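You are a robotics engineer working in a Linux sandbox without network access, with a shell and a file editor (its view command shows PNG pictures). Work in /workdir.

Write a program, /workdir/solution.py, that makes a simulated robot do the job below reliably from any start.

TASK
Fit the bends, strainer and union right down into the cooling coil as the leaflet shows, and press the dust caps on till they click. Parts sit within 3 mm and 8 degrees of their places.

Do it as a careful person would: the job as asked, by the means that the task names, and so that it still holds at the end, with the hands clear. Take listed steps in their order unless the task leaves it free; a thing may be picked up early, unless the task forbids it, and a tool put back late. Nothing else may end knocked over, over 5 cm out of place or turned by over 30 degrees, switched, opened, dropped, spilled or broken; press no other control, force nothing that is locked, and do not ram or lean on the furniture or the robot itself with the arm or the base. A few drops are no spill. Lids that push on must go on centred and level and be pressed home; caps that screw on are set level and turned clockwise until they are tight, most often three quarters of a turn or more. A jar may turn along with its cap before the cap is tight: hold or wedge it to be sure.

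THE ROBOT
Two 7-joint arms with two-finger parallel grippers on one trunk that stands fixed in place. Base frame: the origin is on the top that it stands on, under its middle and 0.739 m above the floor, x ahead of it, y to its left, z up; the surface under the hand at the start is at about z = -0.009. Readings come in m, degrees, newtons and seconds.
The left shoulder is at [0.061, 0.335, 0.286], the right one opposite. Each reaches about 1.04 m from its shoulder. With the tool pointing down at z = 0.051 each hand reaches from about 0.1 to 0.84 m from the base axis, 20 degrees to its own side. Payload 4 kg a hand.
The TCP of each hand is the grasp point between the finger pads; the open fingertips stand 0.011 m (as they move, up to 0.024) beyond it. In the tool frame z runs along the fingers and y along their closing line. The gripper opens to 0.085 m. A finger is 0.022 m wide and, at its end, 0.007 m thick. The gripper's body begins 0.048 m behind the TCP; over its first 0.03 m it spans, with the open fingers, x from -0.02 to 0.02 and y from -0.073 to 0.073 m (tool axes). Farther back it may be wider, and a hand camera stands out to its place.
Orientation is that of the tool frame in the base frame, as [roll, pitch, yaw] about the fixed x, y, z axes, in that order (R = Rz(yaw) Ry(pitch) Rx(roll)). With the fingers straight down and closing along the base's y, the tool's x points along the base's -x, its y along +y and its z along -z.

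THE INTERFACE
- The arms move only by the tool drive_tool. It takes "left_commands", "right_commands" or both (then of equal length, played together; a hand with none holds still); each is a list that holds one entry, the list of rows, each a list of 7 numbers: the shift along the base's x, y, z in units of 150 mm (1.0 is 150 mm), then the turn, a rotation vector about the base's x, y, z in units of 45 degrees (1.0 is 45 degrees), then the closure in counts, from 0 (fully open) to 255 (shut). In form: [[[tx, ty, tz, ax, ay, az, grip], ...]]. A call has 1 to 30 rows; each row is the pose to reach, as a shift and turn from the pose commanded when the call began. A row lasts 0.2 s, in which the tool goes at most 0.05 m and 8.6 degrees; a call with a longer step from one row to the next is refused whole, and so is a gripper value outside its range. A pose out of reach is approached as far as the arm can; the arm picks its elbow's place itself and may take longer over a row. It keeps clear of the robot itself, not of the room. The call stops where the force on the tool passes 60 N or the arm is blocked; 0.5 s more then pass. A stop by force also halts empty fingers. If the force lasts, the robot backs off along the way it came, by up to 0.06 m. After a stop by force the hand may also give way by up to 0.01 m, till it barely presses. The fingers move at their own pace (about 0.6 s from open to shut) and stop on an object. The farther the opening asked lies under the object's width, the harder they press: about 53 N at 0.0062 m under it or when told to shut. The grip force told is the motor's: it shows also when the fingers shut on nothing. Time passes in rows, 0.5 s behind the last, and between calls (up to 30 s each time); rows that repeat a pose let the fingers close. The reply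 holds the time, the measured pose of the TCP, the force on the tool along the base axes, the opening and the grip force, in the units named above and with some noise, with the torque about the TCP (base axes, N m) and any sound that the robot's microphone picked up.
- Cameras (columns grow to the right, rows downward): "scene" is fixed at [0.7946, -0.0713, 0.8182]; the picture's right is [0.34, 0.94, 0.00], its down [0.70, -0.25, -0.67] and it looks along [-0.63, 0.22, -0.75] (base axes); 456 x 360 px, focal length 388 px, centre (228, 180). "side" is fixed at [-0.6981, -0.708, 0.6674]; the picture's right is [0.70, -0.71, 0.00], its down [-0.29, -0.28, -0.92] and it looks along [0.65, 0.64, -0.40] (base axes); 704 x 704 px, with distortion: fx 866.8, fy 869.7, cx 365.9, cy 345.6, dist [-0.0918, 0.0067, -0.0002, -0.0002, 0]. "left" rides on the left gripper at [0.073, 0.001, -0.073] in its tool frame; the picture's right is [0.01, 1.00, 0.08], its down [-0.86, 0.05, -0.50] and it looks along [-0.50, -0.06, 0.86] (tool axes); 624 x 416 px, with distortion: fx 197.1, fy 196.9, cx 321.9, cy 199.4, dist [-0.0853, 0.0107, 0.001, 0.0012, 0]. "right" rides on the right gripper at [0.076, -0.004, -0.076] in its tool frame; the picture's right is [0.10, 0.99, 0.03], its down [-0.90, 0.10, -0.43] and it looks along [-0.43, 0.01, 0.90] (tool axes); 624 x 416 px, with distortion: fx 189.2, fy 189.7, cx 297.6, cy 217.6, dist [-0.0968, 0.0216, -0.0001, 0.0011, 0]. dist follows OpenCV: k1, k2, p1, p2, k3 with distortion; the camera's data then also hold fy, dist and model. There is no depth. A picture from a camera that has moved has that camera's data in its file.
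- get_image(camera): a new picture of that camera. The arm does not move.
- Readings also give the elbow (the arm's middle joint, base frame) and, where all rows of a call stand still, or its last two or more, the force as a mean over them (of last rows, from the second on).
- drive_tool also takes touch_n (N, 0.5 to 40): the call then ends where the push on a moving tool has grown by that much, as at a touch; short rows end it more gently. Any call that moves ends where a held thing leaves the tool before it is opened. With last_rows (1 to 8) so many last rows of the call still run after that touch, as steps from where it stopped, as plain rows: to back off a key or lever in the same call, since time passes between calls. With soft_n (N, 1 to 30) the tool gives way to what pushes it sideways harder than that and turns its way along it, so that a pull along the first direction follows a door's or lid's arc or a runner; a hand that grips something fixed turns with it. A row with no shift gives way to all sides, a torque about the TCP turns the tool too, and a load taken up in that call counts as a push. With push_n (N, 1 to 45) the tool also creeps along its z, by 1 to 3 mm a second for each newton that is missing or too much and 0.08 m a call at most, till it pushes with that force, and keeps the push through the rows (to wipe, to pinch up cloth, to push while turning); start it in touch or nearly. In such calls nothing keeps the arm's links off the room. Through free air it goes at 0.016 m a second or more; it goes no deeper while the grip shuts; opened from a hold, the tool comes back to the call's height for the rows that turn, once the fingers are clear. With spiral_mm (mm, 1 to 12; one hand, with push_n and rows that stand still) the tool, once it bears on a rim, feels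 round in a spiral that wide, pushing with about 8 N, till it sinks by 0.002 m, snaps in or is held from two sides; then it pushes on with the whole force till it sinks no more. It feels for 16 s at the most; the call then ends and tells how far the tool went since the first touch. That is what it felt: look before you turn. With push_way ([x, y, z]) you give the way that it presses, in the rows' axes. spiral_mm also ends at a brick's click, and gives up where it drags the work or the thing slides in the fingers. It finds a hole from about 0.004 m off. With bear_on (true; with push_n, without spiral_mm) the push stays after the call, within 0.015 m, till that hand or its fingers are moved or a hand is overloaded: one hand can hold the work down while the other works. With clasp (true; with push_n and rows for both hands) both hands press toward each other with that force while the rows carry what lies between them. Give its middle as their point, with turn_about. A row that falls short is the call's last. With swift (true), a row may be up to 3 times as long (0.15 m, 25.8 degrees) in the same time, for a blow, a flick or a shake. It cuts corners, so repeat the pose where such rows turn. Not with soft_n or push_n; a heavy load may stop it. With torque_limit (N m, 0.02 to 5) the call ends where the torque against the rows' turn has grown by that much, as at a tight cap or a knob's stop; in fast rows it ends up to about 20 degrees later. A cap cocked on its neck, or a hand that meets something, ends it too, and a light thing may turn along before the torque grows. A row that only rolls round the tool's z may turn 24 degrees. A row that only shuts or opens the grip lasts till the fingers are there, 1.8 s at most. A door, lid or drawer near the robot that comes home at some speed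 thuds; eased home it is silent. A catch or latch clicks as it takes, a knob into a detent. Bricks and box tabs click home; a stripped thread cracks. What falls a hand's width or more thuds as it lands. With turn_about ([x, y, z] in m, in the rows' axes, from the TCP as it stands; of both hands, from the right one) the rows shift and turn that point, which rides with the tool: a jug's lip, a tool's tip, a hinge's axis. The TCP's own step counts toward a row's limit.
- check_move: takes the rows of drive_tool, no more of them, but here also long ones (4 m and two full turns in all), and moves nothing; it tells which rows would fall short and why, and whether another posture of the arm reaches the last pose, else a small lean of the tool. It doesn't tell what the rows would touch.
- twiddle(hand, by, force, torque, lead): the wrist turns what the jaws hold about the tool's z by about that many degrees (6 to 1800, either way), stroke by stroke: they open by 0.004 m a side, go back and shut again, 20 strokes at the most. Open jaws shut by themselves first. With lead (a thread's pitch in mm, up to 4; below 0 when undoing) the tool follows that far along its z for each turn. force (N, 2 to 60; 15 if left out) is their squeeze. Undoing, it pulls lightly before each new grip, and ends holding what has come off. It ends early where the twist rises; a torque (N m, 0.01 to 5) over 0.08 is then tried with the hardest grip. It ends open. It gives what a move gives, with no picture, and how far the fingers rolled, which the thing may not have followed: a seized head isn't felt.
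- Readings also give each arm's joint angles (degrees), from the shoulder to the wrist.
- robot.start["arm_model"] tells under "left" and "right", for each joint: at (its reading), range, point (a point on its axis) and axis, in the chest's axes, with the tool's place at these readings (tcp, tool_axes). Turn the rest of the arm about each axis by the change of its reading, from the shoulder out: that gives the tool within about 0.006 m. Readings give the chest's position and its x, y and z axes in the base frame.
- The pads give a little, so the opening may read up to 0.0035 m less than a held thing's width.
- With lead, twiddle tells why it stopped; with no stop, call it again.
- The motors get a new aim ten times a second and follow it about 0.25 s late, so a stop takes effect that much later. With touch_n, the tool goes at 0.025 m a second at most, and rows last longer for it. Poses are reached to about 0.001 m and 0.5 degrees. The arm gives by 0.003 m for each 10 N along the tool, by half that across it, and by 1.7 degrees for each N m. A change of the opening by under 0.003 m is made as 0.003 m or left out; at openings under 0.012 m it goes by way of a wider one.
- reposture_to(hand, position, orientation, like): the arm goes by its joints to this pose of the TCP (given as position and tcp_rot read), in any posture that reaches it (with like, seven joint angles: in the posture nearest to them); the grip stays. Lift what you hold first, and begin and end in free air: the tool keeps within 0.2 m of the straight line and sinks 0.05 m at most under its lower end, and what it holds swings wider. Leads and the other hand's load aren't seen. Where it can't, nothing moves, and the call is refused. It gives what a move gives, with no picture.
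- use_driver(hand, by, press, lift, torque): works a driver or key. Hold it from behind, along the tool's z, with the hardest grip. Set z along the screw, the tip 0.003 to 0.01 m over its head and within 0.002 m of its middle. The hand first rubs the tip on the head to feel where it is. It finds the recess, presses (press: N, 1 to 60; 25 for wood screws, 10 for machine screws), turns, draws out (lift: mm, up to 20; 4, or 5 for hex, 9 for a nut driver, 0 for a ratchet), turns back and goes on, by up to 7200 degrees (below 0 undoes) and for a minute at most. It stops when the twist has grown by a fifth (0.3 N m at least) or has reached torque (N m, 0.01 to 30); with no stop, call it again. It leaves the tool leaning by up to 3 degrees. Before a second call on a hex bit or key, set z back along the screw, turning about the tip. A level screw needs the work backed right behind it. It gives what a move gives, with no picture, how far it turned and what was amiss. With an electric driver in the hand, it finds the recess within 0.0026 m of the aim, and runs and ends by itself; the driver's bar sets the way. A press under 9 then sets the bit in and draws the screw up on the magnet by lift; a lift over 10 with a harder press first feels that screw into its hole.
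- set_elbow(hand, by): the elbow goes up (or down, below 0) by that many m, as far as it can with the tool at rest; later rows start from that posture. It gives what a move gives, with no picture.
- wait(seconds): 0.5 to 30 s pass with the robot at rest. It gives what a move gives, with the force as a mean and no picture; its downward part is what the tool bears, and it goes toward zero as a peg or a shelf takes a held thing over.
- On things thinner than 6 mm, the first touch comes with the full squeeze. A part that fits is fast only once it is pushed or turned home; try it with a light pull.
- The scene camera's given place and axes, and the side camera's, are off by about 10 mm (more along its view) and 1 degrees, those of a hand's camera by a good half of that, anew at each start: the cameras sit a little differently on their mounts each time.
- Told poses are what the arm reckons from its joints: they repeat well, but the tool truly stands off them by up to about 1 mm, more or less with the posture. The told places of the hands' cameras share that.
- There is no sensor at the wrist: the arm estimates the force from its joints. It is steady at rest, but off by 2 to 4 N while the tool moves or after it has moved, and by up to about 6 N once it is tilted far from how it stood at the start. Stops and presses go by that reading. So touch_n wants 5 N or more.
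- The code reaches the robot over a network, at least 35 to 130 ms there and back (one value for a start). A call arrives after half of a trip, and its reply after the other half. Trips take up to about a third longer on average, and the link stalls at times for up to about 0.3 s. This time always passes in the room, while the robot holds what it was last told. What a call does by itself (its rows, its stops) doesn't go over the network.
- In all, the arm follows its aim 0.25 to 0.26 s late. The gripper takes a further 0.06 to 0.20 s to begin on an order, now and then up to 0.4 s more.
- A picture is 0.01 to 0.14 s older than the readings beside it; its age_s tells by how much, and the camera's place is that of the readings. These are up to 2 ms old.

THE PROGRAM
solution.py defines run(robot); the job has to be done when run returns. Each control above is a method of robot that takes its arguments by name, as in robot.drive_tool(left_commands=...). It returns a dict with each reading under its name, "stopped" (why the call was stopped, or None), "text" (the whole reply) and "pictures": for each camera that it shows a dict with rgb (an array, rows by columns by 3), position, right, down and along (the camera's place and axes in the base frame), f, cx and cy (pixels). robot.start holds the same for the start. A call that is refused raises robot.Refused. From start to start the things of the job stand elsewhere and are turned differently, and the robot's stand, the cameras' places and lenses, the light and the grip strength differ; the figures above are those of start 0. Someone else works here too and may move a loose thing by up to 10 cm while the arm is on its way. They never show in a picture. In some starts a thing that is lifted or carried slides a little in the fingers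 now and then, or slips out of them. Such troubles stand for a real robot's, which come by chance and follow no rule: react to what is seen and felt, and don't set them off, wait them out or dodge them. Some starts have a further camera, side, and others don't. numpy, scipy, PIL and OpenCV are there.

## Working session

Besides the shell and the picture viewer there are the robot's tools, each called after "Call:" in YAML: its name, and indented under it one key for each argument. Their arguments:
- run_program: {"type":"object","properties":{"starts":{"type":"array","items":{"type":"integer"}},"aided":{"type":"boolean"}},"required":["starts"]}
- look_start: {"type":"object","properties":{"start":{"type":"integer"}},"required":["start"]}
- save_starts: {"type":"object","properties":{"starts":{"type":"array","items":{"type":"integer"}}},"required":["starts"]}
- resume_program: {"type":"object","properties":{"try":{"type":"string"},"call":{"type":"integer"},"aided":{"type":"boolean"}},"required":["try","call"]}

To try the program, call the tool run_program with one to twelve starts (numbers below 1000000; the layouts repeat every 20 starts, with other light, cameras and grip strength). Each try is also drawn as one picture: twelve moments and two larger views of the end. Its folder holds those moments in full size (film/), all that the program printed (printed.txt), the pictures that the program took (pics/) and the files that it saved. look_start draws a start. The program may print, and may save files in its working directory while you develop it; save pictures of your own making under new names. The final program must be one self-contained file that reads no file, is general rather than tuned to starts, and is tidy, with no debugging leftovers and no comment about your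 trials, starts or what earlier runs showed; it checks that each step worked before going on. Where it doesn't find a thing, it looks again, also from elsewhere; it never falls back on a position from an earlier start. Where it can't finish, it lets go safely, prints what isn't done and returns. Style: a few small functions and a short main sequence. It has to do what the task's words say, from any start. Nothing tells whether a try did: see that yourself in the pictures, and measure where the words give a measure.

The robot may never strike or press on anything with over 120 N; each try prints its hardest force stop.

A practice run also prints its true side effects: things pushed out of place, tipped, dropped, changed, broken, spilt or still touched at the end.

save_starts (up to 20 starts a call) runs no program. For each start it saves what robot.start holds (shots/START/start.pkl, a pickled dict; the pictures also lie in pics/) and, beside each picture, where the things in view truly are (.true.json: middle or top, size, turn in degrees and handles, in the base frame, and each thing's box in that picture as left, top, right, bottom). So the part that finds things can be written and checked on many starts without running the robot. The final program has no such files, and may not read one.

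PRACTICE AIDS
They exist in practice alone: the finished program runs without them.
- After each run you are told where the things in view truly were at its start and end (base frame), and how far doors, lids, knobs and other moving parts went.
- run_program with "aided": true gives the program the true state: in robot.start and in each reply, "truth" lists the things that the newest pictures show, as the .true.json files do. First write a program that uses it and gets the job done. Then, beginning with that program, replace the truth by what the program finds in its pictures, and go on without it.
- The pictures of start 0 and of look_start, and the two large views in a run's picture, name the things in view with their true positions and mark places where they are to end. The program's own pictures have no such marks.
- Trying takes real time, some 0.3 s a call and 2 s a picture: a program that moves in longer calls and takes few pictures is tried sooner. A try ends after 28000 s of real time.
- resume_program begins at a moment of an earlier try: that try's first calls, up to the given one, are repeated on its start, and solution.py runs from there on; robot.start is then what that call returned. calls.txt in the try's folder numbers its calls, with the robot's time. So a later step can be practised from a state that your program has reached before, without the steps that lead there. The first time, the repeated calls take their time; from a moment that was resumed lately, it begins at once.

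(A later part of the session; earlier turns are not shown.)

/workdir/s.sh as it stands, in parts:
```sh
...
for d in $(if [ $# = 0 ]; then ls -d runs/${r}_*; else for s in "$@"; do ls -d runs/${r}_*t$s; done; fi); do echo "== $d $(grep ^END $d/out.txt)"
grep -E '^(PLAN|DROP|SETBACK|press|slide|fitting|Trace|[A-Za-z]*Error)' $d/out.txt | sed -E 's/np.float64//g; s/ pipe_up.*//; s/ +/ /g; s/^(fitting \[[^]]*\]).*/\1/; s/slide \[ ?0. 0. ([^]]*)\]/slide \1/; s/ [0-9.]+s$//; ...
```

Call:
run_program:
  starts: [103,106,108,113,115,118,102,110,105,117]

```text
start 103: the program ran to its end; ended at 6077 s after 3094 calls; force stops 0; side effects: none; picture: runs/020_start103/film.png
truly, at the start (base frame, m): copper return bend middle [0.143, 0.308, 0.006], turned 111.0 degrees; copper return bend middle [0.149, 0.22, 0.019], turned -151.0 degrees; copper return bend middle [0.262, 0.356, 0.03], turned 95.0 degrees; copper return bend middle [0.268, 0.285, 0.03], turned 95.0 degrees; copper return bend middle [0.309, 0.36, 0.03], turned 95.0 degrees; copper return bend middle [0.315, 0.29, 0.03], turned 95.0 degrees; copper return bend middle [0.355, 0.365, 0.03], turned 95.0 degrees; copper inlet strainer middle [0.364, -0.101, 0.04], turned -6.0 degrees; brass outlet union middle [0.313, -0.23, 0.035], turned 70.0 degrees; red dust cap middle [0.275, -0.112, 0.019], turned -104.0 degrees; blue dust cap middle [0.284, -0.187, 0.019], turned -133.0 degrees; small cooling coil middle [0.297, 0.085, 0.058], turned -85.0 degrees; coil leaflet middle [0.579, 0.098, 0.133], turned -86.0 degrees; coil job board middle [0.325, 0.087, 0.012], turned -85.0 degrees; blue shirt middle [0.272, 0.566, 0.048], its own corners (two of the hem, then the upper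 outer ends) [[0.289, 0.473, 0.007], [0.252, 0.575, 0.005], [0.408, 0.498, 0.016], [0.219, 0.492, 0.005]], the middle of its top edge [0.294, 0.679, 0.009], 12% lying open; washing basket middle [0.294, 0.577, 0.041], turned 5.0 degrees
truly, at the end (base frame, m): copper return bend middle [0.292, 0.032, 0.115], turned 95.0 degrees; copper return bend middle [0.31, -0.019, 0.115], turned 155.0 degrees; copper return bend middle [0.319, 0.019, 0.115], turned 95.0 degrees; copper return bend middle [0.308, 0.138, 0.115], turned 95.0 degrees; copper return bend middle [0.291, 0.092, 0.118], turned 95.0 degrees; copper return bend middle [0.313, 0.078, 0.115], turned 95.0 degrees; copper return bend middle [0.281, 0.151, 0.115], turned 95.0 degrees; copper inlet strainer middle [0.276, 0.196, 0.124], turned 59.0 degrees; brass outlet union middle [0.304, 0.183, 0.12], turned 103.0 degrees; red dust cap middle [0.276, 0.196, 0.151], turned -159.0 degrees; blue dust cap middle [0.304, 0.183, 0.143], turned -53.0 degrees; blue shirt middle [0.272, 0.566, 0.048], its own corners (two of the hem, then the upper outer ends) [[0.289, 0.473, 0.007], [0.252, 0.575, 0.005], [0.408, 0.498, 0.016], [0.219, 0.492, 0.005]], the middle of its top edge [0.294, 0.679, 0.009], 12% lying open; washing basket middle [0.294, 0.577, 0.041], turned 5.0 degrees
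front bend 2: the bend does not go home; looking again
front bend 2: the bend does not go home; looking again
front bend 2: the bend does not go home; looking again
front bend 2: the bend does not go home; looking again
front bend 2: the bend does not go home; looking again
front bend 2: the bend does not go home; looking again
front bend 2: the bend does not go home; looking again
front bend 2: the bend does not go right down; looking again
front bend 3: no bend can be gripped; looking again
back bend 2: the bend does not go home; looking again
All parts are fitted.

start 106: the program ran to its end; ended at 1556 s after 657 calls; force stops 0; side effects: none; picture: runs/020_start106/film.png
truly, at the start (base frame, m): copper return bend middle [0.175, 0.292, 0.026], turned -68.0 degrees; copper return bend middle [0.131, 0.165, 0.015], turned -173.0 degrees; copper return bend middle [0.25, 0.32, 0.026], turned 95.0 degrees; copper return bend middle [0.256, 0.25, 0.026], turned 95.0 degrees; copper return bend middle [0.296, 0.324, 0.026], turned 92.0 degrees; copper return bend middle [0.302, 0.254, 0.026], turned 95.0 degrees; copper return bend middle [0.343, 0.328, 0.026], turned 95.0 degrees; copper inlet strainer middle [0.317, -0.149, 0.035], turned 114.0 degrees; brass outlet union middle [0.361, -0.246, 0.031], turned -32.0 degrees; red dust cap middle [0.169, -0.123, 0.003], turned -77.0 degrees; blue dust cap middle [0.178, -0.179, 0.003], turned -130.0 degrees; small cooling coil middle [0.282, 0.05, 0.054], turned -85.0 degrees; coil leaflet middle [0.576, 0.061, 0.129], turned -83.0 degrees; coil job board middle [0.31, 0.053, 0.008], turned -85.0 degrees; blue shirt middle [0.262, 0.532, 0.044], its own corners (two of the hem,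 then the upper outer ends) [[0.278, 0.439, 0.003], [0.242, 0.541, 0.001], [0.398, 0.463, 0.012], [0.208, 0.458, 0.001]], the middle of its top edge [0.285, 0.645, 0.005], 12% lying open; washing basket middle [0.284, 0.542, 0.039], turned 5.0 degrees
truly, at the end (base frame, m): copper return bend middle [0.274, -0.002, 0.11], turned -85.0 degrees; copper return bend middle [0.301, -0.015, 0.11], turned 95.0 degrees; copper return bend middle [0.269, 0.057, 0.11], turned 94.0 degrees; copper return bend middle [0.296, 0.045, 0.11], turned 95.0 degrees; copper return bend middle [0.264, 0.117, 0.11], turned 94.0 degrees; copper return bend middle [0.291, 0.104, 0.11], turned 95.0 degrees; copper return bend middle [0.291, -0.053, 0.11], turned 154.0 degrees; copper inlet strainer middle [0.26, 0.161, 0.12], turned -178.0 degrees; brass outlet union middle [0.287, 0.149, 0.115], turned 80.0 degrees; red dust cap middle [0.26, 0.161, 0.146], turned -38.0 degrees; blue dust cap middle [0.287, 0.149, 0.138], turned -20.0 degrees; blue shirt middle [0.262, 0.532, 0.044], its own corners (two of the hem, then the upper outer ends) [[0.278, 0.439, 0.003], [0.242, 0.541, 0.001], [0.398, 0.463, 0.012], [0.208, 0.458, 0.001]], the middle of its top edge [0.285, 0.645, 0.005], 12% lying open; washing basket middle [0.284, 0.542, 0.039], turned 5.0 degrees
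blue cap: the union is not in its place; looking again
All parts are fitted.

start 108: the program ran to its end; ended at 1216 s after 505 calls; force stops 0; side effects: none; picture: runs/020_start108/film.png
truly, at the start (base frame, m): copper return bend middle [0.194, 0.234, 0.022], turned 94.0 degrees; copper return bend middle [0.146, 0.184, 0.022], turned 107.0 degrees; copper return bend middle [0.24, 0.237, 0.022], turned 94.0 degrees; copper return bend middle [0.245, 0.167, 0.022], turned 94.0 degrees; copper return bend middle [0.286, 0.24, 0.022], turned 94.0 degrees; copper return bend middle [0.291, 0.17, 0.022], turned 94.0 degrees; copper return bend middle [0.333, 0.243, 0.022], turned 94.0 degrees; copper inlet strainer middle [0.299, -0.229, 0.031], turned 67.0 degrees; brass outlet union middle [0.319, -0.376, 0.016], turned -130.0 degrees; red dust cap middle [0.184, -0.265, 0.01], turned -7.0 degrees; blue dust cap middle [0.225, -0.312, 0.01], turned 154.0 degrees; small cooling coil middle [0.267, -0.031, 0.049], turned -86.0 degrees; coil leaflet middle [0.572, -0.062, 0.125], turned -87.0 degrees; coil job board middle [0.295, -0.029, 0.004], turned -86.0 degrees; blue shirt middle [0.255, 0.451, 0.039], its own corners (two of the hem, then the upper outer ends) [[0.27, 0.358, -0.001], [0.236, 0.46, -0.003], [0.39, 0.379, 0.008], [0.2, 0.378, -0.003]], the middle of its top edge [0.28, 0.563, 0.001], 12% lying open; washing basket middle [0.277, 0.461, 0.034], turned 4.0 degrees
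truly, at the end (base frame, m): copper return bend middle [0.258, -0.083, 0.105], turned 93.0 degrees; copper return bend middle [0.277, 0.021, 0.105], turned 94.0 degrees; copper return bend middle [0.254, -0.025, 0.105], turned 93.0 degrees; copper return bend middle [0.28, -0.038, 0.105], turned 94.0 degrees; copper return bend middle [0.25, 0.034, 0.105], turned 94.0 degrees; copper return bend middle [0.284, -0.097, 0.105], turned 94.0 degrees; copper return bend middle [0.274, -0.134, 0.105], turned -26.0 degrees; copper inlet strainer middle [0.248, 0.078, 0.114], turned 127.0 degrees; brass outlet union middle [0.274, 0.065, 0.11], turned 35.0 degrees; red dust cap middle [0.248, 0.078, 0.141], turned 55.0 degrees; blue dust cap middle [0.274, 0.065, 0.133], turned 105.0 degrees; blue shirt middle [0.255, 0.451, 0.039], its own corners (two of the hem, then the upper outer ends) [[0.27, 0.358, -0.001], [0.236, 0.46, -0.003], [0.39, 0.379, 0.008], [0.2, 0.378, -0.003]], the middle of its top edge [0.28, 0.563, 0.001], 12% lying open; washing basket middle [0.277, 0.461, 0.034], turned 4.0 degrees
strainer: the part slipped out of the fingers; looking again
All parts are fitted.

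start 113: the program ran to its end; ended at 1221 s after 539 calls; force stops 0; side effects: none; picture: runs/020_start113/film.png
truly, at the start (base frame, m): copper return bend middle [0.284, 0.291, 0.025], turned 87.0 degrees; copper return bend middle [0.231, 0.221, 0.025], turned 108.0 degrees; copper return bend middle [0.331, 0.289, 0.025], turned 87.0 degrees; copper return bend middle [0.328, 0.218, 0.025], turned 87.0 degrees; copper return bend middle [0.378, 0.286, 0.025], turned 87.0 degrees; copper return bend middle [0.375, 0.216, 0.025], turned 87.0 degrees; copper return bend middle [0.425, 0.284, 0.025], turned 87.0 degrees; copper inlet strainer middle [0.369, -0.258, 0.035], turned -66.0 degrees; brass outlet union middle [0.377, -0.162, 0.031], turned -63.0 degrees; red dust cap middle [0.212, -0.137, 0.014], turned -9.0 degrees; blue dust cap middle [0.244, -0.249, 0.014], turned 134.0 degrees; small cooling coil middle [0.327, 0.015, 0.054], turned -93.0 degrees; coil job board middle [0.355, 0.014, 0.008], turned -93.0 degrees; coil leaflet middle [0.622, -0.102, 0.128], turned -90.0 degrees; blue shirt middle [0.371, 0.495, 0.043], its own corners (two of the hem, then the upper outer ends) [[0.375, 0.401, 0.003], [0.353, 0.507, 0.001], [0.496, 0.409, 0.011], [0.308, 0.429, 0.0]], the middle of its top edge [0.409, 0.604, 0.004], 12% lying open; washing basket middle [0.394, 0.502, 0.039], turned -3.0 degrees
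truly, at the end (base frame, m): copper return bend middle [0.34, 0.007, 0.11], turned 87.0 degrees; copper return bend middle [0.343, 0.067, 0.11], turned 87.0 degrees; copper return bend middle [0.337, -0.053, 0.11], turned 87.0 degrees; copper return bend middle [0.318, 0.083, 0.11], turned 87.0 degrees; copper return bend middle [0.322, -0.089, 0.11], turned 147.0 degrees; copper return bend middle [0.314, 0.023, 0.11], turned 87.0 degrees; copper return bend middle [0.312, -0.036, 0.11], turned 87.0 degrees; copper inlet strainer middle [0.32, 0.128, 0.12], turned 39.0 degrees; brass outlet union middle [0.345, 0.112, 0.116], turned -18.0 degrees; red dust cap middle [0.32, 0.128, 0.147], turned 67.0 degrees; blue dust cap middle [0.345, 0.112, 0.138], turned -139.0 degrees; blue shirt middle [0.371, 0.495, 0.043], its own corners (two of the hem, then the upper outer ends) [[0.375, 0.401, 0.003], [0.353, 0.507, 0.001], [0.496, 0.409, 0.011], [0.308, 0.429, 0.0]], the middle of its top edge [0.409, 0.604, 0.004], 12% lying open; washing basket middle [0.394, 0.502, 0.039], turned -3.0 degrees
blue cap: the union is not in its place; looking again
All parts are fitted.

start 115: the program ran to its end; ended at 7743 s after 3205 calls; force stops 0; side effects: none; picture: runs/020_start115/film.png
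truly, at the start (base frame, m): copper return bend middle [0.212, 0.244, 0.024], turned -82.0 degrees; copper return bend middle [0.161, 0.087, 0.013], turned 123.0 degrees; copper return bend middle [0.258, 0.248, 0.024], turned 96.0 degrees; copper return bend middle [0.264, 0.179, 0.024], turned 96.0 degrees; copper return bend middle [0.304, 0.253, 0.024], turned 97.0 degrees; copper return bend middle [0.311, 0.184, 0.024], turned 96.0 degrees; copper return bend middle [0.35, 0.257, 0.024], turned 96.0 degrees; copper inlet strainer middle [0.331, -0.215, 0.034], turned -56.0 degrees; brass outlet union middle [0.357, -0.315, 0.029], turned -101.0 degrees; red dust cap middle [0.267, -0.204, 0.013], turned -10.0 degrees; blue dust cap middle [0.212, -0.266, 0.013], turned -34.0 degrees; small cooling coil middle [0.293, -0.018, 0.052], turned -84.0 degrees; coil leaflet middle [0.558, 0.113, 0.127], turned -84.0 degrees; coil job board middle [0.321, -0.016, 0.007], turned -84.0 degrees; blue shirt middle [0.267, 0.463, 0.042], its own corners (two of the hem, then the upper outer ends) [[0.284, 0.37, 0.002], [0.247, 0.472, 0.0], [0.403, 0.395, 0.01], [0.214, 0.389, 0.0]], the middle of its top edge [0.288, 0.576, 0.003], 12% lying open; washing basket middle [0.288, 0.473, 0.039], turned 6.0 degrees
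truly, at the end (base frame, m): copper return bend middle [0.262, -0.012, 0.108], turned -77.0 degrees; copper return bend middle [0.275, -0.07, 0.108], turned 103.0 degrees; copper return bend middle [0.242, 0.044, 0.11], turned 103.0 degrees; copper return bend middle [0.29, -0.021, 0.108], turned 103.0 degrees; copper return bend middle [0.299, -0.117, 0.108], turned 163.0 degrees; copper return bend middle [0.277, 0.036, 0.108], turned 102.0 degrees; copper return bend middle [0.303, -0.078, 0.108], turned -77.0 degrees; copper inlet strainer middle [0.275, 0.092, 0.115], turned 35.0 degrees; brass outlet union middle [0.261, 0.063, 0.105], turned -18.0 degrees; red dust cap middle [0.275, 0.092, 0.142], turned 56.0 degrees; blue dust cap middle [0.212, -0.266, 0.013], turned -34.0 degrees; blue shirt middle [0.267, 0.463, 0.042], its own corners (two of the hem, then the upper outer ends) [[0.284, 0.37, 0.002], [0.247, 0.472, 0.0], [0.403, 0.395, 0.01], [0.214, 0.389, 0.0]], the middle of its top edge [0.288, 0.576, 0.003], 12% lying open; washing basket middle [0.288, 0.473, 0.039], turned 6.0 degrees
blue cap: the union is not in its place; looking again
back bend 1: the bend did not stay in its place; looking again
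back bend 1: the bend did not stay in its place; looking again
front bend 3: the part slipped out of the fingers; looking again
union: the fingers met something beside the union; looking again
union: the fingers met something beside the union; looking again
union: no union is to be seen; looking again
union: no union is to be seen; looking again
union: the fingers met something beside the union; looking again
union: the fingers met something beside the union; looking again
union: the fingers met something beside the union; looking again
Not done: union, strainer, red cap, blue cap

start 118: the program ran to its end; ended at 970 s after 406 calls; force stops 0; side effects: none; picture: runs/020_start118/film.png
truly, at the start (base frame, m): copper return bend middle [0.247, 0.263, 0.027], turned 90.0 degrees; copper return bend middle [0.183, 0.199, 0.016], turned -84.0 degrees; copper return bend middle [0.295, 0.264, 0.027], turned 90.0 degrees; copper return bend middle [0.296, 0.191, 0.027], turned 93.0 degrees; copper return bend middle [0.343, 0.264, 0.027], turned 90.0 degrees; copper return bend middle [0.344, 0.192, 0.027], turned 90.0 degrees; copper return bend middle [0.392, 0.264, 0.027], turned 90.0 degrees; copper inlet strainer middle [0.328, -0.223, 0.037], turned 51.0 degrees; brass outlet union middle [0.264, -0.325, 0.033], turned -43.0 degrees; red dust cap middle [0.216, -0.14, 0.016], turned 135.0 degrees; blue dust cap middle [0.178, -0.24, 0.004], turned -60.0 degrees; small cooling coil middle [0.307, -0.016, 0.057], turned -90.0 degrees; blue shirt middle [0.324, 0.466, 0.044], its own corners (two of the hem, then the upper outer ends) [[0.333, 0.372, 0.004], [0.305, 0.476, 0.002], [0.454, 0.386, 0.013], [0.265, 0.396, 0.002]],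 the middle of its top edge [0.356, 0.577, 0.006], 12% lying open; washing basket middle [0.347, 0.474, 0.04], turned 0.0 degrees; coil leaflet middle [0.594, -0.054, 0.129], turned -89.0 degrees; coil job board middle [0.336, -0.016, 0.009], turned -90.0 degrees
truly, at the end (base frame, m): copper return bend middle [0.294, -0.009, 0.114], turned 90.0 degrees; copper return bend middle [0.294, -0.07, 0.114], turned -90.0 degrees; copper return bend middle [0.293, 0.052, 0.114], turned 90.0 degrees; copper return bend middle [0.321, -0.024, 0.114], turned 90.0 degrees; copper return bend middle [0.308, -0.123, 0.114], turned -29.0 degrees; copper return bend middle [0.32, 0.037, 0.114], turned 90.0 degrees; copper return bend middle [0.321, -0.085, 0.114], turned 90.0 degrees; copper inlet strainer middle [0.293, 0.098, 0.124], turned 104.0 degrees; brass outlet union middle [0.32, 0.083, 0.12], turned -14.0 degrees; red dust cap middle [0.293, 0.098, 0.152], turned 138.0 degrees; blue dust cap middle [0.32, 0.083, 0.143], turned -82.0 degrees; blue shirt middle [0.324, 0.466, 0.044], its own corners (two of the hem, then the upper outer ends) [[0.333, 0.372, 0.004], [0.305, 0.476, 0.002], [0.454, 0.386, 0.013], [0.265, 0.396, 0.002]], the middle of its top edge [0.356, 0.577, 0.006], 12% lying open; washing basket middle [0.347, 0.474, 0.04], turned 0.0 degrees
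All parts are fitted.

start 102: the program ran to its end; ended at 1036 s after 443 calls; force stops 0; side effects: none; picture: runs/020_start102/film.png
truly, at the start (base frame, m): copper return bend middle [0.163, 0.248, 0.02], turned -73.0 degrees; copper return bend middle [0.167, 0.112, 0.02], turned -86.0 degrees; copper return bend middle [0.246, 0.27, 0.02], turned 90.0 degrees; copper return bend middle [0.245, 0.201, 0.02], turned -91.0 degrees; copper return bend middle [0.292, 0.27, 0.02], turned 89.0 degrees; copper return bend middle [0.291, 0.2, 0.02], turned 89.0 degrees; copper return bend middle [0.347, 0.297, 0.02], turned 58.0 degrees; copper inlet strainer middle [0.317, -0.275, 0.029], turned -179.0 degrees; brass outlet union middle [0.267, -0.201, 0.025], turned -170.0 degrees; red dust cap middle [0.156, -0.173, 0.009], turned -167.0 degrees; blue dust cap middle [0.196, -0.315, 0.009], turned -116.0 degrees; small cooling coil middle [0.251, 0.0, 0.048], turned -91.0 degrees; coil leaflet middle [0.547, -0.097, 0.123], turned -91.0 degrees; blue shirt middle [0.278, 0.481, 0.038], its own corners (two of the hem, then the upper outer ends) [[0.285, 0.387, -0.002], [0.26, 0.492, -0.004], [0.406, 0.399, 0.006], [0.218, 0.413, -0.004]], the middle of its top edge [0.312, 0.591, -0.001], 12% lying open; washing basket middle [0.301, 0.489, 0.036], turned -1.0 degrees; coil job board middle [0.279, 0.0, 0.002], turned -91.0 degrees
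truly, at the end (base frame, m): copper return bend middle [0.263, -0.067, 0.104], turned -91.0 degrees; copper return bend middle [0.238, -0.052, 0.104], turned -91.0 degrees; copper return bend middle [0.265, 0.052, 0.104], turned 89.0 degrees; copper return bend middle [0.25, -0.104, 0.104], turned -31.0 degrees; copper return bend middle [0.264, -0.008, 0.104], turned 89.0 degrees; copper return bend middle [0.239, 0.067, 0.104], turned 88.0 degrees; copper return bend middle [0.238, 0.008, 0.104], turned 89.0 degrees; copper inlet strainer middle [0.24, 0.111, 0.113], turned -170.0 degrees; brass outlet union middle [0.266, 0.096, 0.109], turned -155.0 degrees; red dust cap middle [0.24, 0.111, 0.14], turned -104.0 degrees; blue dust cap middle [0.266, 0.096, 0.131], turned -56.0 degrees; blue shirt middle [0.278, 0.481, 0.038], its own corners (two of the hem, then the upper outer ends) [[0.285, 0.387, -0.002], [0.26, 0.492, -0.004], [0.406, 0.399, 0.006], [0.218, 0.413, -0.004]], the middle of its top edge [0.312, 0.591, -0.001], 12% lying open; washing basket middle [0.301, 0.489, 0.036], turned -1.0 degrees
All parts are fitted.

start 110: the program ran to its end; ended at 4704 s after 2196 calls; force stops 0; side effects: none; picture: runs/020_start110/film.png
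truly, at the start (base frame, m): copper return bend middle [0.267, 0.23, 0.026], turned 91.0 degrees; copper return bend middle [0.268, 0.156, 0.026], turned 91.0 degrees; copper return bend middle [0.316, 0.231, 0.026], turned 91.0 degrees; copper return bend middle [0.317, 0.157, 0.026], turned 91.0 degrees; copper return bend middle [0.366, 0.231, 0.026], turned 91.0 degrees; copper return bend middle [0.367, 0.157, 0.026], turned 91.0 degrees; copper return bend middle [0.488, 0.24, 0.026], turned 21.0 degrees; copper inlet strainer middle [0.396, -0.341, 0.036], turned 56.0 degrees; brass outlet union middle [0.351, -0.268, 0.032], turned -70.0 degrees; red dust cap middle [0.196, -0.263, 0.003], turned 86.0 degrees; blue dust cap middle [0.315, -0.285, 0.014], turned -169.0 degrees; small cooling coil middle [0.329, -0.056, 0.056], turned -89.0 degrees; coil job board middle [0.359, -0.056, 0.008], turned -89.0 degrees; blue shirt middle [0.347, 0.426, 0.042], its own corners (two of the hem, then the upper outer ends) [[0.356, 0.332, 0.002], [0.327, 0.437, 0.0], [0.476, 0.347, 0.011], [0.288, 0.356, 0.0]], the middle of its top edge [0.378, 0.537, 0.003], 12% lying open; washing basket middle [0.369, 0.435, 0.037], turned 1.0 degrees; coil leaflet middle [0.625, 0.012, 0.127], turned -87.0 degrees
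truly, at the end (base frame, m): copper return bend middle [0.345, -0.162, 0.115], turned 149.0 degrees; copper return bend middle [0.354, -0.457, 0.001], turned 121.0 degrees; copper return bend middle [0.336, 0.019, 0.115], turned 89.0 degrees; copper return bend middle [0.357, -0.076, 0.1], turned 91.0 degrees; copper return bend middle [0.359, -0.123, 0.115], turned 89.0 degrees; copper return bend middle [0.362, 0.002, 0.115], turned 89.0 degrees; copper return bend middle [0.328, -0.064, 0.106], turned -155.0 degrees; copper inlet strainer middle [0.396, -0.342, 0.036], turned 56.0 degrees; brass outlet union middle [0.351, -0.268, 0.032], turned -70.0 degrees; red dust cap middle [0.196, -0.263, 0.003], turned 86.0 degrees; blue dust cap middle [0.315, -0.285, 0.014], turned -169.0 degrees; blue shirt middle [0.347, 0.426, 0.042], its own corners (two of the hem, then the upper outer ends) [[0.356, 0.332, 0.002], [0.327, 0.437, 0.0], [0.476, 0.347, 0.011], [0.288, 0.356, 0.0]], the middle of its top edge [0.378, 0.537, 0.003], 12% lying open; washing basket middle [0.369, 0.435, 0.037], turned 1.0 degrees
cross bend: the part slipped out of the fingers; looking again
front bend 2: the bend does not go home; looking again
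front bend 2: the bend did not stay in its place; looking again
front bend 2: the right arm did not get through (stopped in row 7 (right hand): the held thing left the tool; the commanded pose is now the measured one); looking again
front bend 2: the bend did not stay in its place; looking again
front bend 2: the bend did not stay in its place; looking again
front bend 2: the bend does not go right down; looking again
front bend 2: the fingers missed the bend; looking again
front bend 2: no free way for the right arm; looking again
front bend 2: the bend does not go right down; looking again
front bend 2: no free way for the right arm; looking again
Not done: front bend 2, front bend 3, union, strainer, red cap, blue cap

start 105: the program ran to its end; ended at 6374 s after 2830 calls; force stops 0; side effects: none; picture: runs/020_start105/film.png
truly, at the start (base frame, m): copper return bend middle [0.218, 0.282, 0.024], turned 93.0 degrees; copper return bend middle [0.222, 0.211, 0.024], turned -85.0 degrees; copper return bend middle [0.265, 0.284, 0.024], turned 93.0 degrees; copper return bend middle [0.269, 0.213, 0.024], turned -85.0 degrees; copper return bend middle [0.312, 0.287, 0.024], turned 93.0 degrees; copper return bend middle [0.316, 0.216, 0.024], turned 93.0 degrees; copper return bend middle [0.408, 0.299, 0.024], turned 26.0 degrees; copper inlet strainer middle [0.369, -0.168, 0.033], turned -93.0 degrees; brass outlet union middle [0.376, -0.334, 0.018], turned -75.0 degrees; red dust cap middle [0.201, -0.21, 0.012], turned 45.0 degrees; blue dust cap middle [0.267, -0.299, 0.012], turned 160.0 degrees; small cooling coil middle [0.29, 0.011, 0.052], turned -87.0 degrees; coil leaflet middle [0.58, 0.099, 0.126], turned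 -87.0 degrees; coil job board middle [0.318, 0.012, 0.006], turned -87.0 degrees; blue shirt middle [0.283, 0.493, 0.041], its own corners (two of the hem, then the upper outer ends) [[0.297, 0.399, 0.001], [0.264, 0.502, -0.001], [0.417, 0.42, 0.009], [0.228, 0.42, -0.001]], the middle of its top edge [0.309, 0.605, 0.002], 12% lying open; washing basket middle [0.306, 0.502, 0.038], turned 3.0 degrees
truly, at the end (base frame, m): copper return bend middle [0.238, 0.076, 0.109], turned 103.0 degrees; copper return bend middle [0.333, 0.115, 0.011], turned -34.0 degrees; copper return bend middle [0.322, 0.05, 0.02], turned 88.0 degrees; copper return bend middle [0.267, 0.002, 0.107], turned -77.0 degrees; copper return bend middle [0.285, 0.054, 0.107], turned 91.0 degrees; copper return bend middle [0.252, 0.017, 0.109], turned 103.0 degrees; copper return bend middle [0.289, -0.006, 0.107], turned -84.0 degrees; copper inlet strainer middle [0.369, -0.169, 0.033], turned -93.0 degrees; brass outlet union middle [0.257, 0.111, 0.114], turned -97.0 degrees; red dust cap middle [0.201, -0.21, 0.012], turned 45.0 degrees; blue dust cap middle [0.267, -0.299, 0.012], turned 160.0 degrees; blue shirt middle [0.283, 0.493, 0.041], its own corners (two of the hem, then the upper outer ends) [[0.297, 0.399, 0.001], [0.264, 0.502, -0.001], [0.417, 0.42, 0.009], [0.228, 0.42, -0.001]], the middle of its top edge [0.309, 0.605, 0.002], 12% lying open; washing basket middle [0.306, 0.502, 0.038], turned 3.0 degrees
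strainer: the strainer does not go home; looking again
back bend 1: the bend did not stay in its place; looking again
back bend 1: the bend did not stay in its place; looking again
back bend 1: the bend did not stay in its place; looking again
back bend 1: the bend did not stay in its place; looking again
back bend 1: the bend does not go right down; looking again
back bend 2: no bend can be gripped; looking again
back bend 2: the bend does not go right down; looking again
back bend 2: the fingers missed the bend; looking again
cross bend: the fingers missed the bend; looking again
cross bend: no bend can be gripped; looking again
Not done: cross bend, front bend 3, union, strainer, red cap, blue cap

start 117: the program ran to its end; ended at 6473 s after 2958 calls; force stops 0; side effects: none; picture: runs/020_start117/film.png
truly, at the start (base frame, m): copper return bend middle [0.143, 0.369, 0.003], turned -98.0 degrees; copper return bend middle [0.159, 0.202, 0.026], turned -91.0 degrees; copper return bend middle [0.265, 0.353, 0.026], turned -95.0 degrees; copper return bend middle [0.256, 0.284, 0.026], turned 83.0 degrees; copper return bend middle [0.311, 0.347, 0.026], turned 83.0 degrees; copper return bend middle [0.302, 0.278, 0.026], turned 83.0 degrees; copper return bend middle [0.357, 0.342, 0.026], turned 83.0 degrees; copper inlet strainer middle [0.237, -0.114, 0.036], turned 44.0 degrees; brass outlet union middle [0.264, -0.14, 0.031], turned 146.0 degrees; red dust cap middle [0.107, -0.037, 0.004], turned 33.0 degrees; blue dust cap middle [0.176, -0.154, 0.015], turned -98.0 degrees; blue shirt middle [0.319, 0.561, 0.044], its own corners (two of the hem, then the upper outer ends) [[0.316, 0.467, 0.004], [0.302, 0.574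, 0.002], [0.438, 0.466, 0.013], [0.252, 0.5, 0.002]], the middle of its top edge [0.365, 0.667, 0.006], 12% lying open; coil leaflet middle [0.538, 0.026, 0.129], turned -95.0 degrees; washing basket middle [0.343, 0.567, 0.04], turned -7.0 degrees; small cooling coil middle [0.242, 0.086, 0.054], turned -97.0 degrees; coil job board middle [0.269, 0.082, 0.009], turned -97.0 degrees
truly, at the end (base frame, m): copper return bend middle [0.316, 0.144, 0.014], turned 71.0 degrees; copper return bend middle [0.275, 0.151, 0.022], turned 67.0 degrees; copper return bend middle [0.289, 0.101, 0.014], turned 160.0 degrees; copper return bend middle [0.222, 0.146, 0.109], turned 91.0 degrees; copper return bend middle [0.196, 0.16, 0.109], turned 92.0 degrees; copper return bend middle [0.223, 0.087, 0.109], turned 92.0 degrees; copper return bend middle [0.197, 0.101, 0.109], turned 92.0 degrees; copper inlet strainer middle [0.235, -0.113, 0.036], turned 43.0 degrees; brass outlet union middle [0.221, 0.19, 0.115], turned -110.0 degrees; red dust cap middle [0.107, -0.037, 0.004], turned 33.0 degrees; blue dust cap middle [0.175, -0.153, 0.015], turned -98.0 degrees; blue shirt middle [0.319, 0.561, 0.044], its own corners (two of the hem, then the upper outer ends) [[0.316, 0.467, 0.004], [0.302, 0.574, 0.002], [0.438, 0.466, 0.013], [0.252, 0.5, 0.002]], the middle of its top edge [0.365, 0.667, 0.006], 12% lying open; washing basket middle [0.343, 0.567, 0.04], turned -7.0 degrees
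front bend 3: the fingers met something beside the bend; looking again
strainer: the strainer does not go home; looking again
back bend 1: the bend did not stay in its place; looking again
back bend 1: the bend did not stay in its place; looking again
back bend 1: the bend does not go right down; looking again
back bend 1: the fingers met something beside the bend; looking again
back bend 1: the bend did not stay in its place; looking again
back bend 1: the bend does not go right down; looking again
back bend 1: the bend did not stay in its place; looking again
back bend 1: the bend does not go right down; looking again
back bend 1: the fingers met something beside the bend; looking again
Not done: back bend 1, back bend 2, back bend 3, cross bend, front bend 2, front bend 3, union, strainer, red cap, blue cap
```

```bash
cd /workdir
for s in 105 117 103; do echo == $s; grep -nE "^(PLAN|SETBACK|press|fitting|slide)" runs/020_start$s/out.txt | sed -E 's/np.float64//g; s/ pipe_up.*//; s/ +/ /g' | awk '/SETBACK.*go home/{n++} n<1 || (n==1 && /SETBACK.*go home/)' | tail -34 | cut -c1-110 | tr '\n' ';' | sed -E 's/[0-9]+:press/ /g; s/False //g; s/([0-9]+:PLAN)/\n\1/g'; echo; done
```

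```text
== 105
  0.0 0.0 -0.5;
138:PLAN back bend 3 right final cost 0.8 lean 0 0 [0.3129 0.2884 0.0235] tilt 0 w 0.012 c 0.0 0 1.2s;  0.0 0.0 -0.8;
164:PLAN cross bend right final cost 1.8 lean 0 0 [0.2653 0.2855 0.0235] tilt 0 w 0.012 c 0.0 0 1.1s;  0.0 0.0 0.2;
190:PLAN front bend 1 right final cost 1.6 lean 0 0 [0.2178 0.2831 0.0235] tilt 0 w 0.012 c 0.0 0 0.9s;  0.0 0.0 -0.4;
216:PLAN front bend 2 right final cost 1.6 lean 0 0 [0.3165 0.2178 0.0235] tilt 0 w 0.012 c 0.0 0 0.6s;  0.0 0.0 -0.8;
242:PLAN front bend 3 left final cost 2.5 lean 0 0 [0.4102 0.3001 0.0235] tilt 0 w 0.012 c 0.0 0 0.4s;  0.0 0.0 0.3;
269:PLAN union left final cost 1.8 lean 15 15 [ 0.3761 -0.3346 0.0175] tilt 0 w 0.0194 c 0.0 0 1.7s;  0.0 0.0 1.1;
294:PLAN strainer left final cost 1.5 lean 0 0 [ 0.369 -0.1688 0.0331] tilt 0 w 0.018 c 0.0 0 2.2s;  0.0 0.0 21.0;  1.7 0.0 20.8;  -1.7 0.0 21.1;  0.0 1.7 20.7;  0.0 -1.7 20.7;  3.4 0.0 20.5;  -3.4 0.0 20.9;  0.0 0.0 20.9;  5.1 0.0 20.4;  -5.1 0.0 20.4;  1.7 1.7 19.5;  -1.7 -1.7 21.1;  1.7 -1.7 21.0;  -1.7 1.7 19.8;  0.0 3.4 20.2;  0.0 -3.4 20.7;  6.8 0.0 20.2;  -6.8 0.0 20.3;  0.0 0.0 20.5;464:SETBACK the strainer does not go home;
== 117

229:PLAN front bend 2 left final cost 2.6 lean 0 0 [0.3559 0.3426 0.0253] tilt 0 w 0.0118 c 0.0 0 1.1s;  0.0 0.0 -0.3;
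256:PLAN front bend 3 right staging cost 14.5 lean 15 15 [0.1436 0.3689 0.0017] tilt 90 w 0.0411 c 9.0 0 2.8s;
271:PLAN front bend 3 right staging cost 14.5 lean 15 15 [0.143 0.3693 0.0017] tilt 90 w 0.0411 c 9.0 0 2.8s;282:SETBACK the fingers met something beside the bend;
367:PLAN front bend 3 right staging cost 17.5 lean 30 30 [0.1431 0.369 0.0017] tilt 90 w 0.0411 c 9.0 0 3.3s;
381:PLAN front bend 3 right staging cost 18.2 lean 30 30 [0.1428 0.3696 0.0017] tilt 90 w 0.0411 c 9.0 0 3.4s;
399:PLAN front bend 3 left final cost 25.8 lean 45 45 [ 0.2929 -0.3073 0.0017] tilt 90 w 0.0411 c 11.0 0 0.6s;
418:PLAN front bend 3 left final cost 25.1 lean 45 45 [ 0.293 -0.3083 0.0017] tilt 90 w 0.0411 c 11.0 0 0.6s;  0.0 0.0 3.0;  top -0.8;
460:PLAN union left final cost 1.4 lean 0 0 [ 0.2612 -0.1409 0.0305] tilt 0 w 0.019 c 0.0 0 2.4s;  0.0 0.0 -0.6;
487:PLAN strainer left final cost 1.6 lean 0 0 [ 0.2354 -0.1142 0.0347] tilt 0 w 0.0176 c 0.0 0 2.0s;  0.0 0.0 20.7;  1.7 0.0 20.7;  -1.7 0.0 20.5;  0.0 1.7 20.3;  0.0 -1.7 20.4;  3.4 0.0 20.3;  -3.4 0.0 20.3;  0.0 0.0 20.1;  5.1 0.0 20.3;  -5.1 0.0 20.2;  1.7 1.7 20.1;  -1.7 -1.7 20.4;  1.7 -1.7 18.9;  -1.7 1.7 14.7;  0.0 3.4 14.2;  0.0 -3.4 19.3;  6.8 0.0 14.4;  -6.8 0.0 14.5;  0.0 0.0 14.4;656:SETBACK the strainer does not go home;
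== 103

211:PLAN back bend 1 right final cost 0.5 lean 0 0 [0.2675 0.2858 0.0297] tilt 0 w 0.0119 c 0.0 0 1.7s;  0.0 0.0 -0.2;
238:PLAN back bend 2 right final cost 0.6 lean 0 0 [0.3145 0.2902 0.0297] tilt 0 w 0.0119 c 0.0 0 2.2s;  0.0 0.0 -0.2;
264:PLAN back bend 3 right final cost 0.9 lean 0 0 [0.2608 0.3561 0.0297] tilt 0 w 0.0119 c 0.0 0 1.3s;  0.0 0.0 0.0;
292:PLAN cross bend right final cost 1.2 lean 0 0 [0.1487 0.2204 0.0185] tilt 0 w 0.0119 c 0.0 0 1.1s;  0.0 0.0 0.2;
318:PLAN front bend 1 left final cost 2.4 lean 0 0 [0.3545 0.3646 0.0297] tilt 0 w 0.0119 c 0.0 0 0.9s;  0.0 0.0 0.0;
345:PLAN front bend 2 left final cost 2.4 lean 15 15 [0.3078 0.3604 0.0297] tilt 0 w 0.0119 c 0.0 0 0.6s;  0.0 0.0 20.1;  1.7 0.0 20.3;  -1.7 0.0 20.2;  0.0 1.7 20.3;  0.0 -1.7 20.2;  3.4 0.0 20.1;  -3.4 0.0 20.3;  0.0 0.0 20.2;  5.1 0.0 20.1;  -5.1 0.0 20.1;  1.7 1.7 20.1;  -1.7 -1.7 20.3;  1.7 -1.7 20.2;  -1.7 1.7 20.1;  0.0 3.4 20.2;  0.0 -3.4 20.2;  6.8 0.0 20.1;  -6.8 0.0 20.1;  0.0 0.0 20.2;511:SETBACK the bend does not go home;
```

```bash
cd /workdir && for s in 106 113 115; do echo == $s; grep -nE "^(PLAN|SETBACK|press|fitting|slide)" runs/020_start$s/out.txt | sed -E 's/np.float64//g; s/ pipe_up.*//; s/ +/ /g' | awk '/PLAN red cap/{n++} n>0' | head -18 | cut -c1-110 | tr '\n' ';' | sed -E 's/([0-9]+:PLAN)/\n\1/g'; echo; done
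```

```text
== 106

390:PLAN red cap left final cost 17.6 lean 30 60 [ 0.1705 -0.1225 0.0035] tilt 90 w 0.0152 c 3.0 0 1.2s;401:fitting [-0.5 0.6 0. ] ((195.03970269603525), (0.5445266701049111));
419:PLAN red cap left staging cost 6.0 lean 5 0 [ 0.171 -0.1232 0.0034] tilt 90 w 0.0152 c 3.0 0 5.0s;
433:PLAN red cap left final cost 13.2 lean 45 45 [ 0.3975 -0.1277 0.0147] tilt 90 w 0.0152 c 3.0 0 1.2s;444:fitting [-0.2 0.2 0. ] ((195.7462006722337), (0.5538413429371631));
462:PLAN red cap left final cost 14.9 lean 45 45 [ 0.396 -0.1251 0.0147] tilt 90 w 0.0152 c 3.0 0 1.3s;474:slide [0. 0. 0.];479:press 0.0 0.0 False -0.4;500:press top True -0.8;
502:PLAN blue cap left final cost 7.4 lean 0 0 [ 0.1786 -0.1789 0.0033] tilt 0 w 0.0213 c 3.0 0 2.0s;514:fitting [ 0. -2.1 0. ] ((-0.008204891386472976), (-2.7982498262361042e-05));515:SETBACK the union is not in its place;
595:PLAN union right staging cost 2.1 lean 0 0 [0.0278 0.2113 0.0064] tilt 90 w 0.0192 c 0.0 0 4.6s;
613:PLAN union right staging cost 2.8 lean 1 0 [0.0277 0.2111 0.0064] tilt 90 w 0.0192 c 0.0 0 6.3s;
628:PLAN union right final cost 11.9 lean 60 30 [0.3842 0.059 0.0176] tilt 90 w 0.0192 c 3.0 0 1.6s;
645:PLAN union right final cost 12.5 lean 60 30 [0.3843 0.059 0.0176] tilt 90 w 0.0192 c 3.0 0 1.5s;661:press 0.0 0.0 False 0.6;
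676:PLAN blue cap left final cost 8.0 lean 0 0 [ 0.1785 -0.1789 0.0033] tilt 0 w 0.0213 c 3.0 0 1.7s;
== 113

323:PLAN red cap left final cost 5.4 lean 0 0 [ 0.2115 -0.1365 0.0135] tilt 0 w 0.0154 c 0.0 0 2.4s;334:fitting [0.1 0.8 0. ] ((175.4587243908503), (0.44954704007186685));
352:PLAN red cap left final cost 4.7 lean 0 0 [ 0.2122 -0.1369 0.0135] tilt 0 w 0.0154 c 0.0 0 2.5s;364:slide [ 0. 0. -2.];369:press 0.0 0.0 False 0.5;395:press top True -1.6;
397:PLAN blue cap left final cost 5.2 lean 0 0 [ 0.2437 -0.2476 0.0135] tilt 0 w 0.0215 c 0.0 0 2.2s;409:fitting [ 0.1 -1.9 0. ] ((-0.001374814926272173), (-4.5245207853718635e-06));410:SETBACK the union is not in its place;
489:PLAN union right final cost 19.1 lean 30 60 [0.1626 0.1101 0.0053] tilt 90 w 0.0193 c 9.0 0 1.0s;
506:PLAN union right final cost 13.6 lean 30 60 [0.1619 0.1099 0.0053] tilt 90 w 0.0193 c 2.0 0 0.8s;521:press 0.0 0.0 False 0.3;
536:PLAN blue cap left final cost 6.0 lean 0 0 [ 0.2436 -0.2475 0.0135] tilt 0 w 0.0215 c 0.0 0 2.3s;549:fitting [-0.7 -1.2 0. ] ((119.33291335566558), (0.40534468511837113));
567:PLAN blue cap left final cost 5.3 lean 0 0 [ 0.2444 -0.2479 0.0135] tilt 0 w 0.0215 c 0.0 0 2.2s;579:slide [0. 0. 0.9];585:press 0.0 0.0 False 0.7;610:press top True -1.2;
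== 115

375:PLAN red cap left final cost 5.5 lean 0 0 [ 0.2671 -0.2034 0.0127] tilt 0 w 0.0151 c 0.0 0 2.6s;386:fitting [4.7 1. 0. ] ((131.61092554179055), (0.3848667179353533));
404:PLAN red cap left final cost 4.9 lean 0 0 [ 0.2676 -0.2025 0.0127] tilt 0 w 0.0151 c 0.0 0 2.1s;416:slide [ 0. 0. -3.2];424:press 0.0 0.0 True -2.7;
435:PLAN blue cap left final cost 5.4 lean 0 0 [ 0.2112 -0.2654 0.0127] tilt 0 w 0.0211 c 0.0 0 2.7s;446:fitting [ 2. -2.3 0. ] ((-11.591680733048173), (-0.04302206679589088));447:SETBACK the union is not in its place;
621:PLAN back bend 1 right final cost 18.3 lean 0 0 [ 0.2764 -0.0696 0.1062] tilt 0 w 0.0412 c 9.0 0 2.5s;637:press 0.0 0.0 False -7.7;644:press 1.7 0.0 False -5.2;652:press -1.7 0.0 False -7.8;659:press 0.0 1.7 False -5.1;666:press 0.0 -1.7 False -5.2;674:press 3.4 0.0 False -7.5;681:press -3.4 0.0 False -5.1;689:press 0.0 0.0 False -7.6;697:press 5.1 0.0 False -7.6;
```

```bash
cd /workdir && cat c.sh; sed -n '269,318p' runs/020_start105/out.txt | sed -E 's/pipe_up.bring.//; s/.drive.command//; s/"(left|right) joints allow[^"]*"//; s/ +/ /g' | cut -c1-330
```

```text
#!/bin/bash
sed -E "s/ +/ /g; s/fit\.//g; s/ q \[[^]]*\]//; s/'head pan[^]]*\]',? ?//; s/\.move//; s/\.drive//; s/ \[\]//; s/\[ /[/g" | cut -c1-${1:-170}
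PLAN union left final cost 1.8 lean 15 15 [ 0.3761 -0.3346 0.0175] tilt 0 w 0.0194 c 0.0 0 1.7s
 #234 552.7 l pick.set_fingers [246.4 -14.7 178.8] f [-0.3 0.1 0.8] w 0.0336 q [ 58 20 -4 108 2 52 157] []
 #235 568.9 l pick.travel.swing.command [ 375. -316.2 150.1] f [0.5 1.3 0.1] w 0.0336 q [ 62 54 1 50 -9 62 -150] 
 #236 570.0 l pick.travel.move [ 375.9 -317.1 89.9] f [-0.6 0.1 1.5] w 0.0336 q [ 62 58 1 54 -9 55 -148] []
 #237 picture 58 pick
absent? union 0.88 629
 #238 573.2 l pick.feel [ 375.3 -329.6 41. ] f [0. 0.2 1.3] w 0.0336 q [ 62 63 2 53 -10 51 -148] []
 #239 575.1 l pick.set_fingers [ 375.9 -329.7 42.5] f [0.4 0.2 2.6] w 0.0201 q [ 62 63 2 52 -10 52 -148] []
 #240 577.1 l pick.feel [ 375.8 -329.4 67.3] f [ 0. 0.2 -0.5] w 0.0201 q [ 62 61 2 52 -10 54 -149] []
 #241 581.9 l insert.travel.move [301. 114.5 161.4] f [0.8 0.8 0.5] w 0.0201 q [ 17 15 -12 123 -17 43 -78] []
 #242 582.8 l insert.move [301.2 114.4 161.5] f [0.8 0.7 0.4] w 0.0201 q [ 17 15 -12 123 -17 43 -78] []
 #243 586.8 l insert.press.feel [301.2 114.1 139.2] f [-0.3 -1.2 2.8] w 0.0201 q [ 17 18 -12 125 -19 39 -76] []
 #244 587.8 l insert.press [301.2 114.1 139.1] f [-1.3 -0.5 9.8] w 0.0201 q [ 17 18 -12 125 -19 39 -76] []
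 #245 588.5 l insert.press [301.2 114.1 139.2] f [-0.5 -1.1 4.7] w 0.0201 q [ 17 18 -12 125 -19 39 -76] []
press 0.0 0.0 False 1.1
 #246 590.5 l insert.let_go.set_fingers [301.2 114.2 139.1] f [0.6 1.7 1.3] w 0.0273 q [ 17 18 -12 125 -19 38 -76] []
 #247 591.8 l insert.let_go.move [307.4 126.3 186.9] f [0.8 0.7 0. ] w 0.0273 q [ 15 12 -11 121 -17 49 -76] []
 #248 593.6 l confirm.view_closely.look_round.set_fingers [307.3 125.8 186.8] f [1.1 0.6 0.4] w 0.0852 q [ 16 12 -11 121 -17 49 -77] []
 #249 598.5 l confirm.view_closely.look_round.look_at.travel.swing.command [277.1 147.7 184.2] f [ 0.9 -0.1 0.8] w 0.0852 q [ 36 7 -4 125 1 48 -160] 
 #250 picture 59 confirm.view_closely.look_round.look_at
 #251 605.4 l confirm.view_closely.look_round.look_at.travel.swing.command [342.8 110.1 184.3] f [ 0.1 -0.5 0.2] w 0.0852 q [ 37 16 -1 113 1 51 -38] 
 #252 picture 60 confirm.view_closely.look_round.look_at
 #253 611.6 l confirm.view_closely.look_round.look_at.travel.swing.command [277.7 72.6 184.2] f [-0.2 0.8 0.3] w 0.0852 q [ 46 13 -4 117 2 50 68] 
 #254 picture 61 confirm.view_closely.look_round.look_at
absent? union 0.82 1083
PLAN strainer left final cost 1.5 lean 0 0 [ 0.369 -0.1688 0.0331] tilt 0 w 0.018 c 0.0 0 2.2s
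 #255 616.2 l pick.set_fingers [277.8 72.6 184.1] f [-0.3 0.7 0.3] w 0.0321 q [ 46 13 -4 117 2 50 68] []
 #256 620.4 l pick.travel.swing.command [ 369.1 -169.4 150.2] f [ 0.7 -0.3 0.4] w 0.0321 q [ 56 45 -4 68 3 67 138] 
 #257 621.5 l pick.travel.move [ 369.1 -168.1 106.5] f [0.7 1.3 0.4] w 0.0321 q [ 56 48 -3 71 2 61 138] []
 #258 picture 62 pick
absent? strainer 0.77 475
 #259 624.5 l pick.feel [ 368.7 -168.9 56.7] f [1.1 0.7 0.8] w 0.0321 q [ 56 52 -4 74 3 55 137] []
 #260 626.2 l pick.set_fingers [ 368.7 -168.9 56.8] f [1.3 0.7 1.3] w 0.0177 q [ 56 52 -4 74 3 55 137] []
 #261 628.0 l pick.feel [ 369.3 -168.8 82.1] f [ 1.5 1.1 -0.1] w 0.0177 q [ 56 50 -4 73 3 58 137] []
 #262 632.1 l insert.travel.move [272.1 125. 166.2] f [1.1 2.9 0.8] w 0.0177 q [ 40 11 -5 125 2 45 147] []
 #263 633.1 l insert.move [272.4 124.6 166.3] f [0.9 2.7 0.9] w 0.0177 q [ 40 11 -5 125 2 45 147] []
 #264 634.0 l insert.settle.move [272.9 123.9 165.3] f [1.5 2.9 1.2] w 0.0177 q [ 39 11 -5 125 1 44 148] []
 #265 635.5 l insert.press.feel [273.1 123.6 163.9] f [1.3 3.4 2.6] w 0.0177 q [ 39 11 -5 125 1 44 148] [, "stopped in row 5 (left hand): the force on the tool changed by as much as was asked; the commanded pose now lies on the row's line, as far along as the tool got"]
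 #266 636.8 l insert.press.feel [273.6 123.5 163.8] f [0.8 2.7 2.6] w 0.0177 q [ 39 11 -5 125 1 44 148] [, "stopped in row 4 (left hand): the force on the tool changed by as much as was asked; the commanded pose now lies on the row's line, as far along as the tool got"]
 #267 637.7 l insert.press [273.6 123.6 163.6] f [1.6 2.9 6.2] w 0.0177 q [ 39 11 -5 125 1 44 148] []
 #268 638.8 l insert.press [274.7 123.1 163.4] f [ 2. 3.7 13.3] w 0.0177 q [ 39 11 -5 125 1 44 148] []
 #269 639.6 l insert.press [272.9 123.9 163.5] f [1.8 3.1 1.9] w 0.0177 q [ 39 11 -5 125 1 44 148] []
press 0.0 0.0 False 21.0
 #270 640.5 l insert.move [272.4 123.5 165.5] f [0.7 3. 0.4] w 0.0177 q [ 39 11 -5 125 1 44 148] []
 #271 641.5 l insert.move [274.1 123.5 165.6] f [-0.2 2.1 0.5] w 0.0177 q [ 39 11 -5 125 1 44 148] []
 #272 642.9 l insert.press.feel [274.5 123.3 163.4] f [-0.2 1.9 1.8] w 0.0177 q [ 39 11 -5 125 1 44 148] [, "stopped in row 5 (left hand): the force on the tool changed by as much as was asked; the commanded pose now lies on the row's line, as far along as the tool got"]
 #273 644.2 l insert.press.feel [274.7 123. 163.4] f [-0.1 0.7 1. ] w 0.0177 q [ 39 11 -6 125 1 44 148] [, "stopped in row 3 (left hand): the force on the tool changed by as much as was asked; the commanded pose now lies on the row's line, as far along as the tool got"]
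 #274 645.1 l insert.press [275.2 122.7 163.4] f [0.7 1.3 5.7] w 0.0177 q [ 39 11 -6 125 1 44 148] []
 #275 646.1 l insert.press [276.2 122.1 163.2] f [ 0.9 1.7 12. ] w 0.0177 q [ 38 11 -6 125 1 44 148] []
 #276 646.8 l insert.press [274.5 123.1 163.7] f [0.6 1.6 1.8] w 0.0177 q [ 39 11 -6 125 1 44 148] []
```

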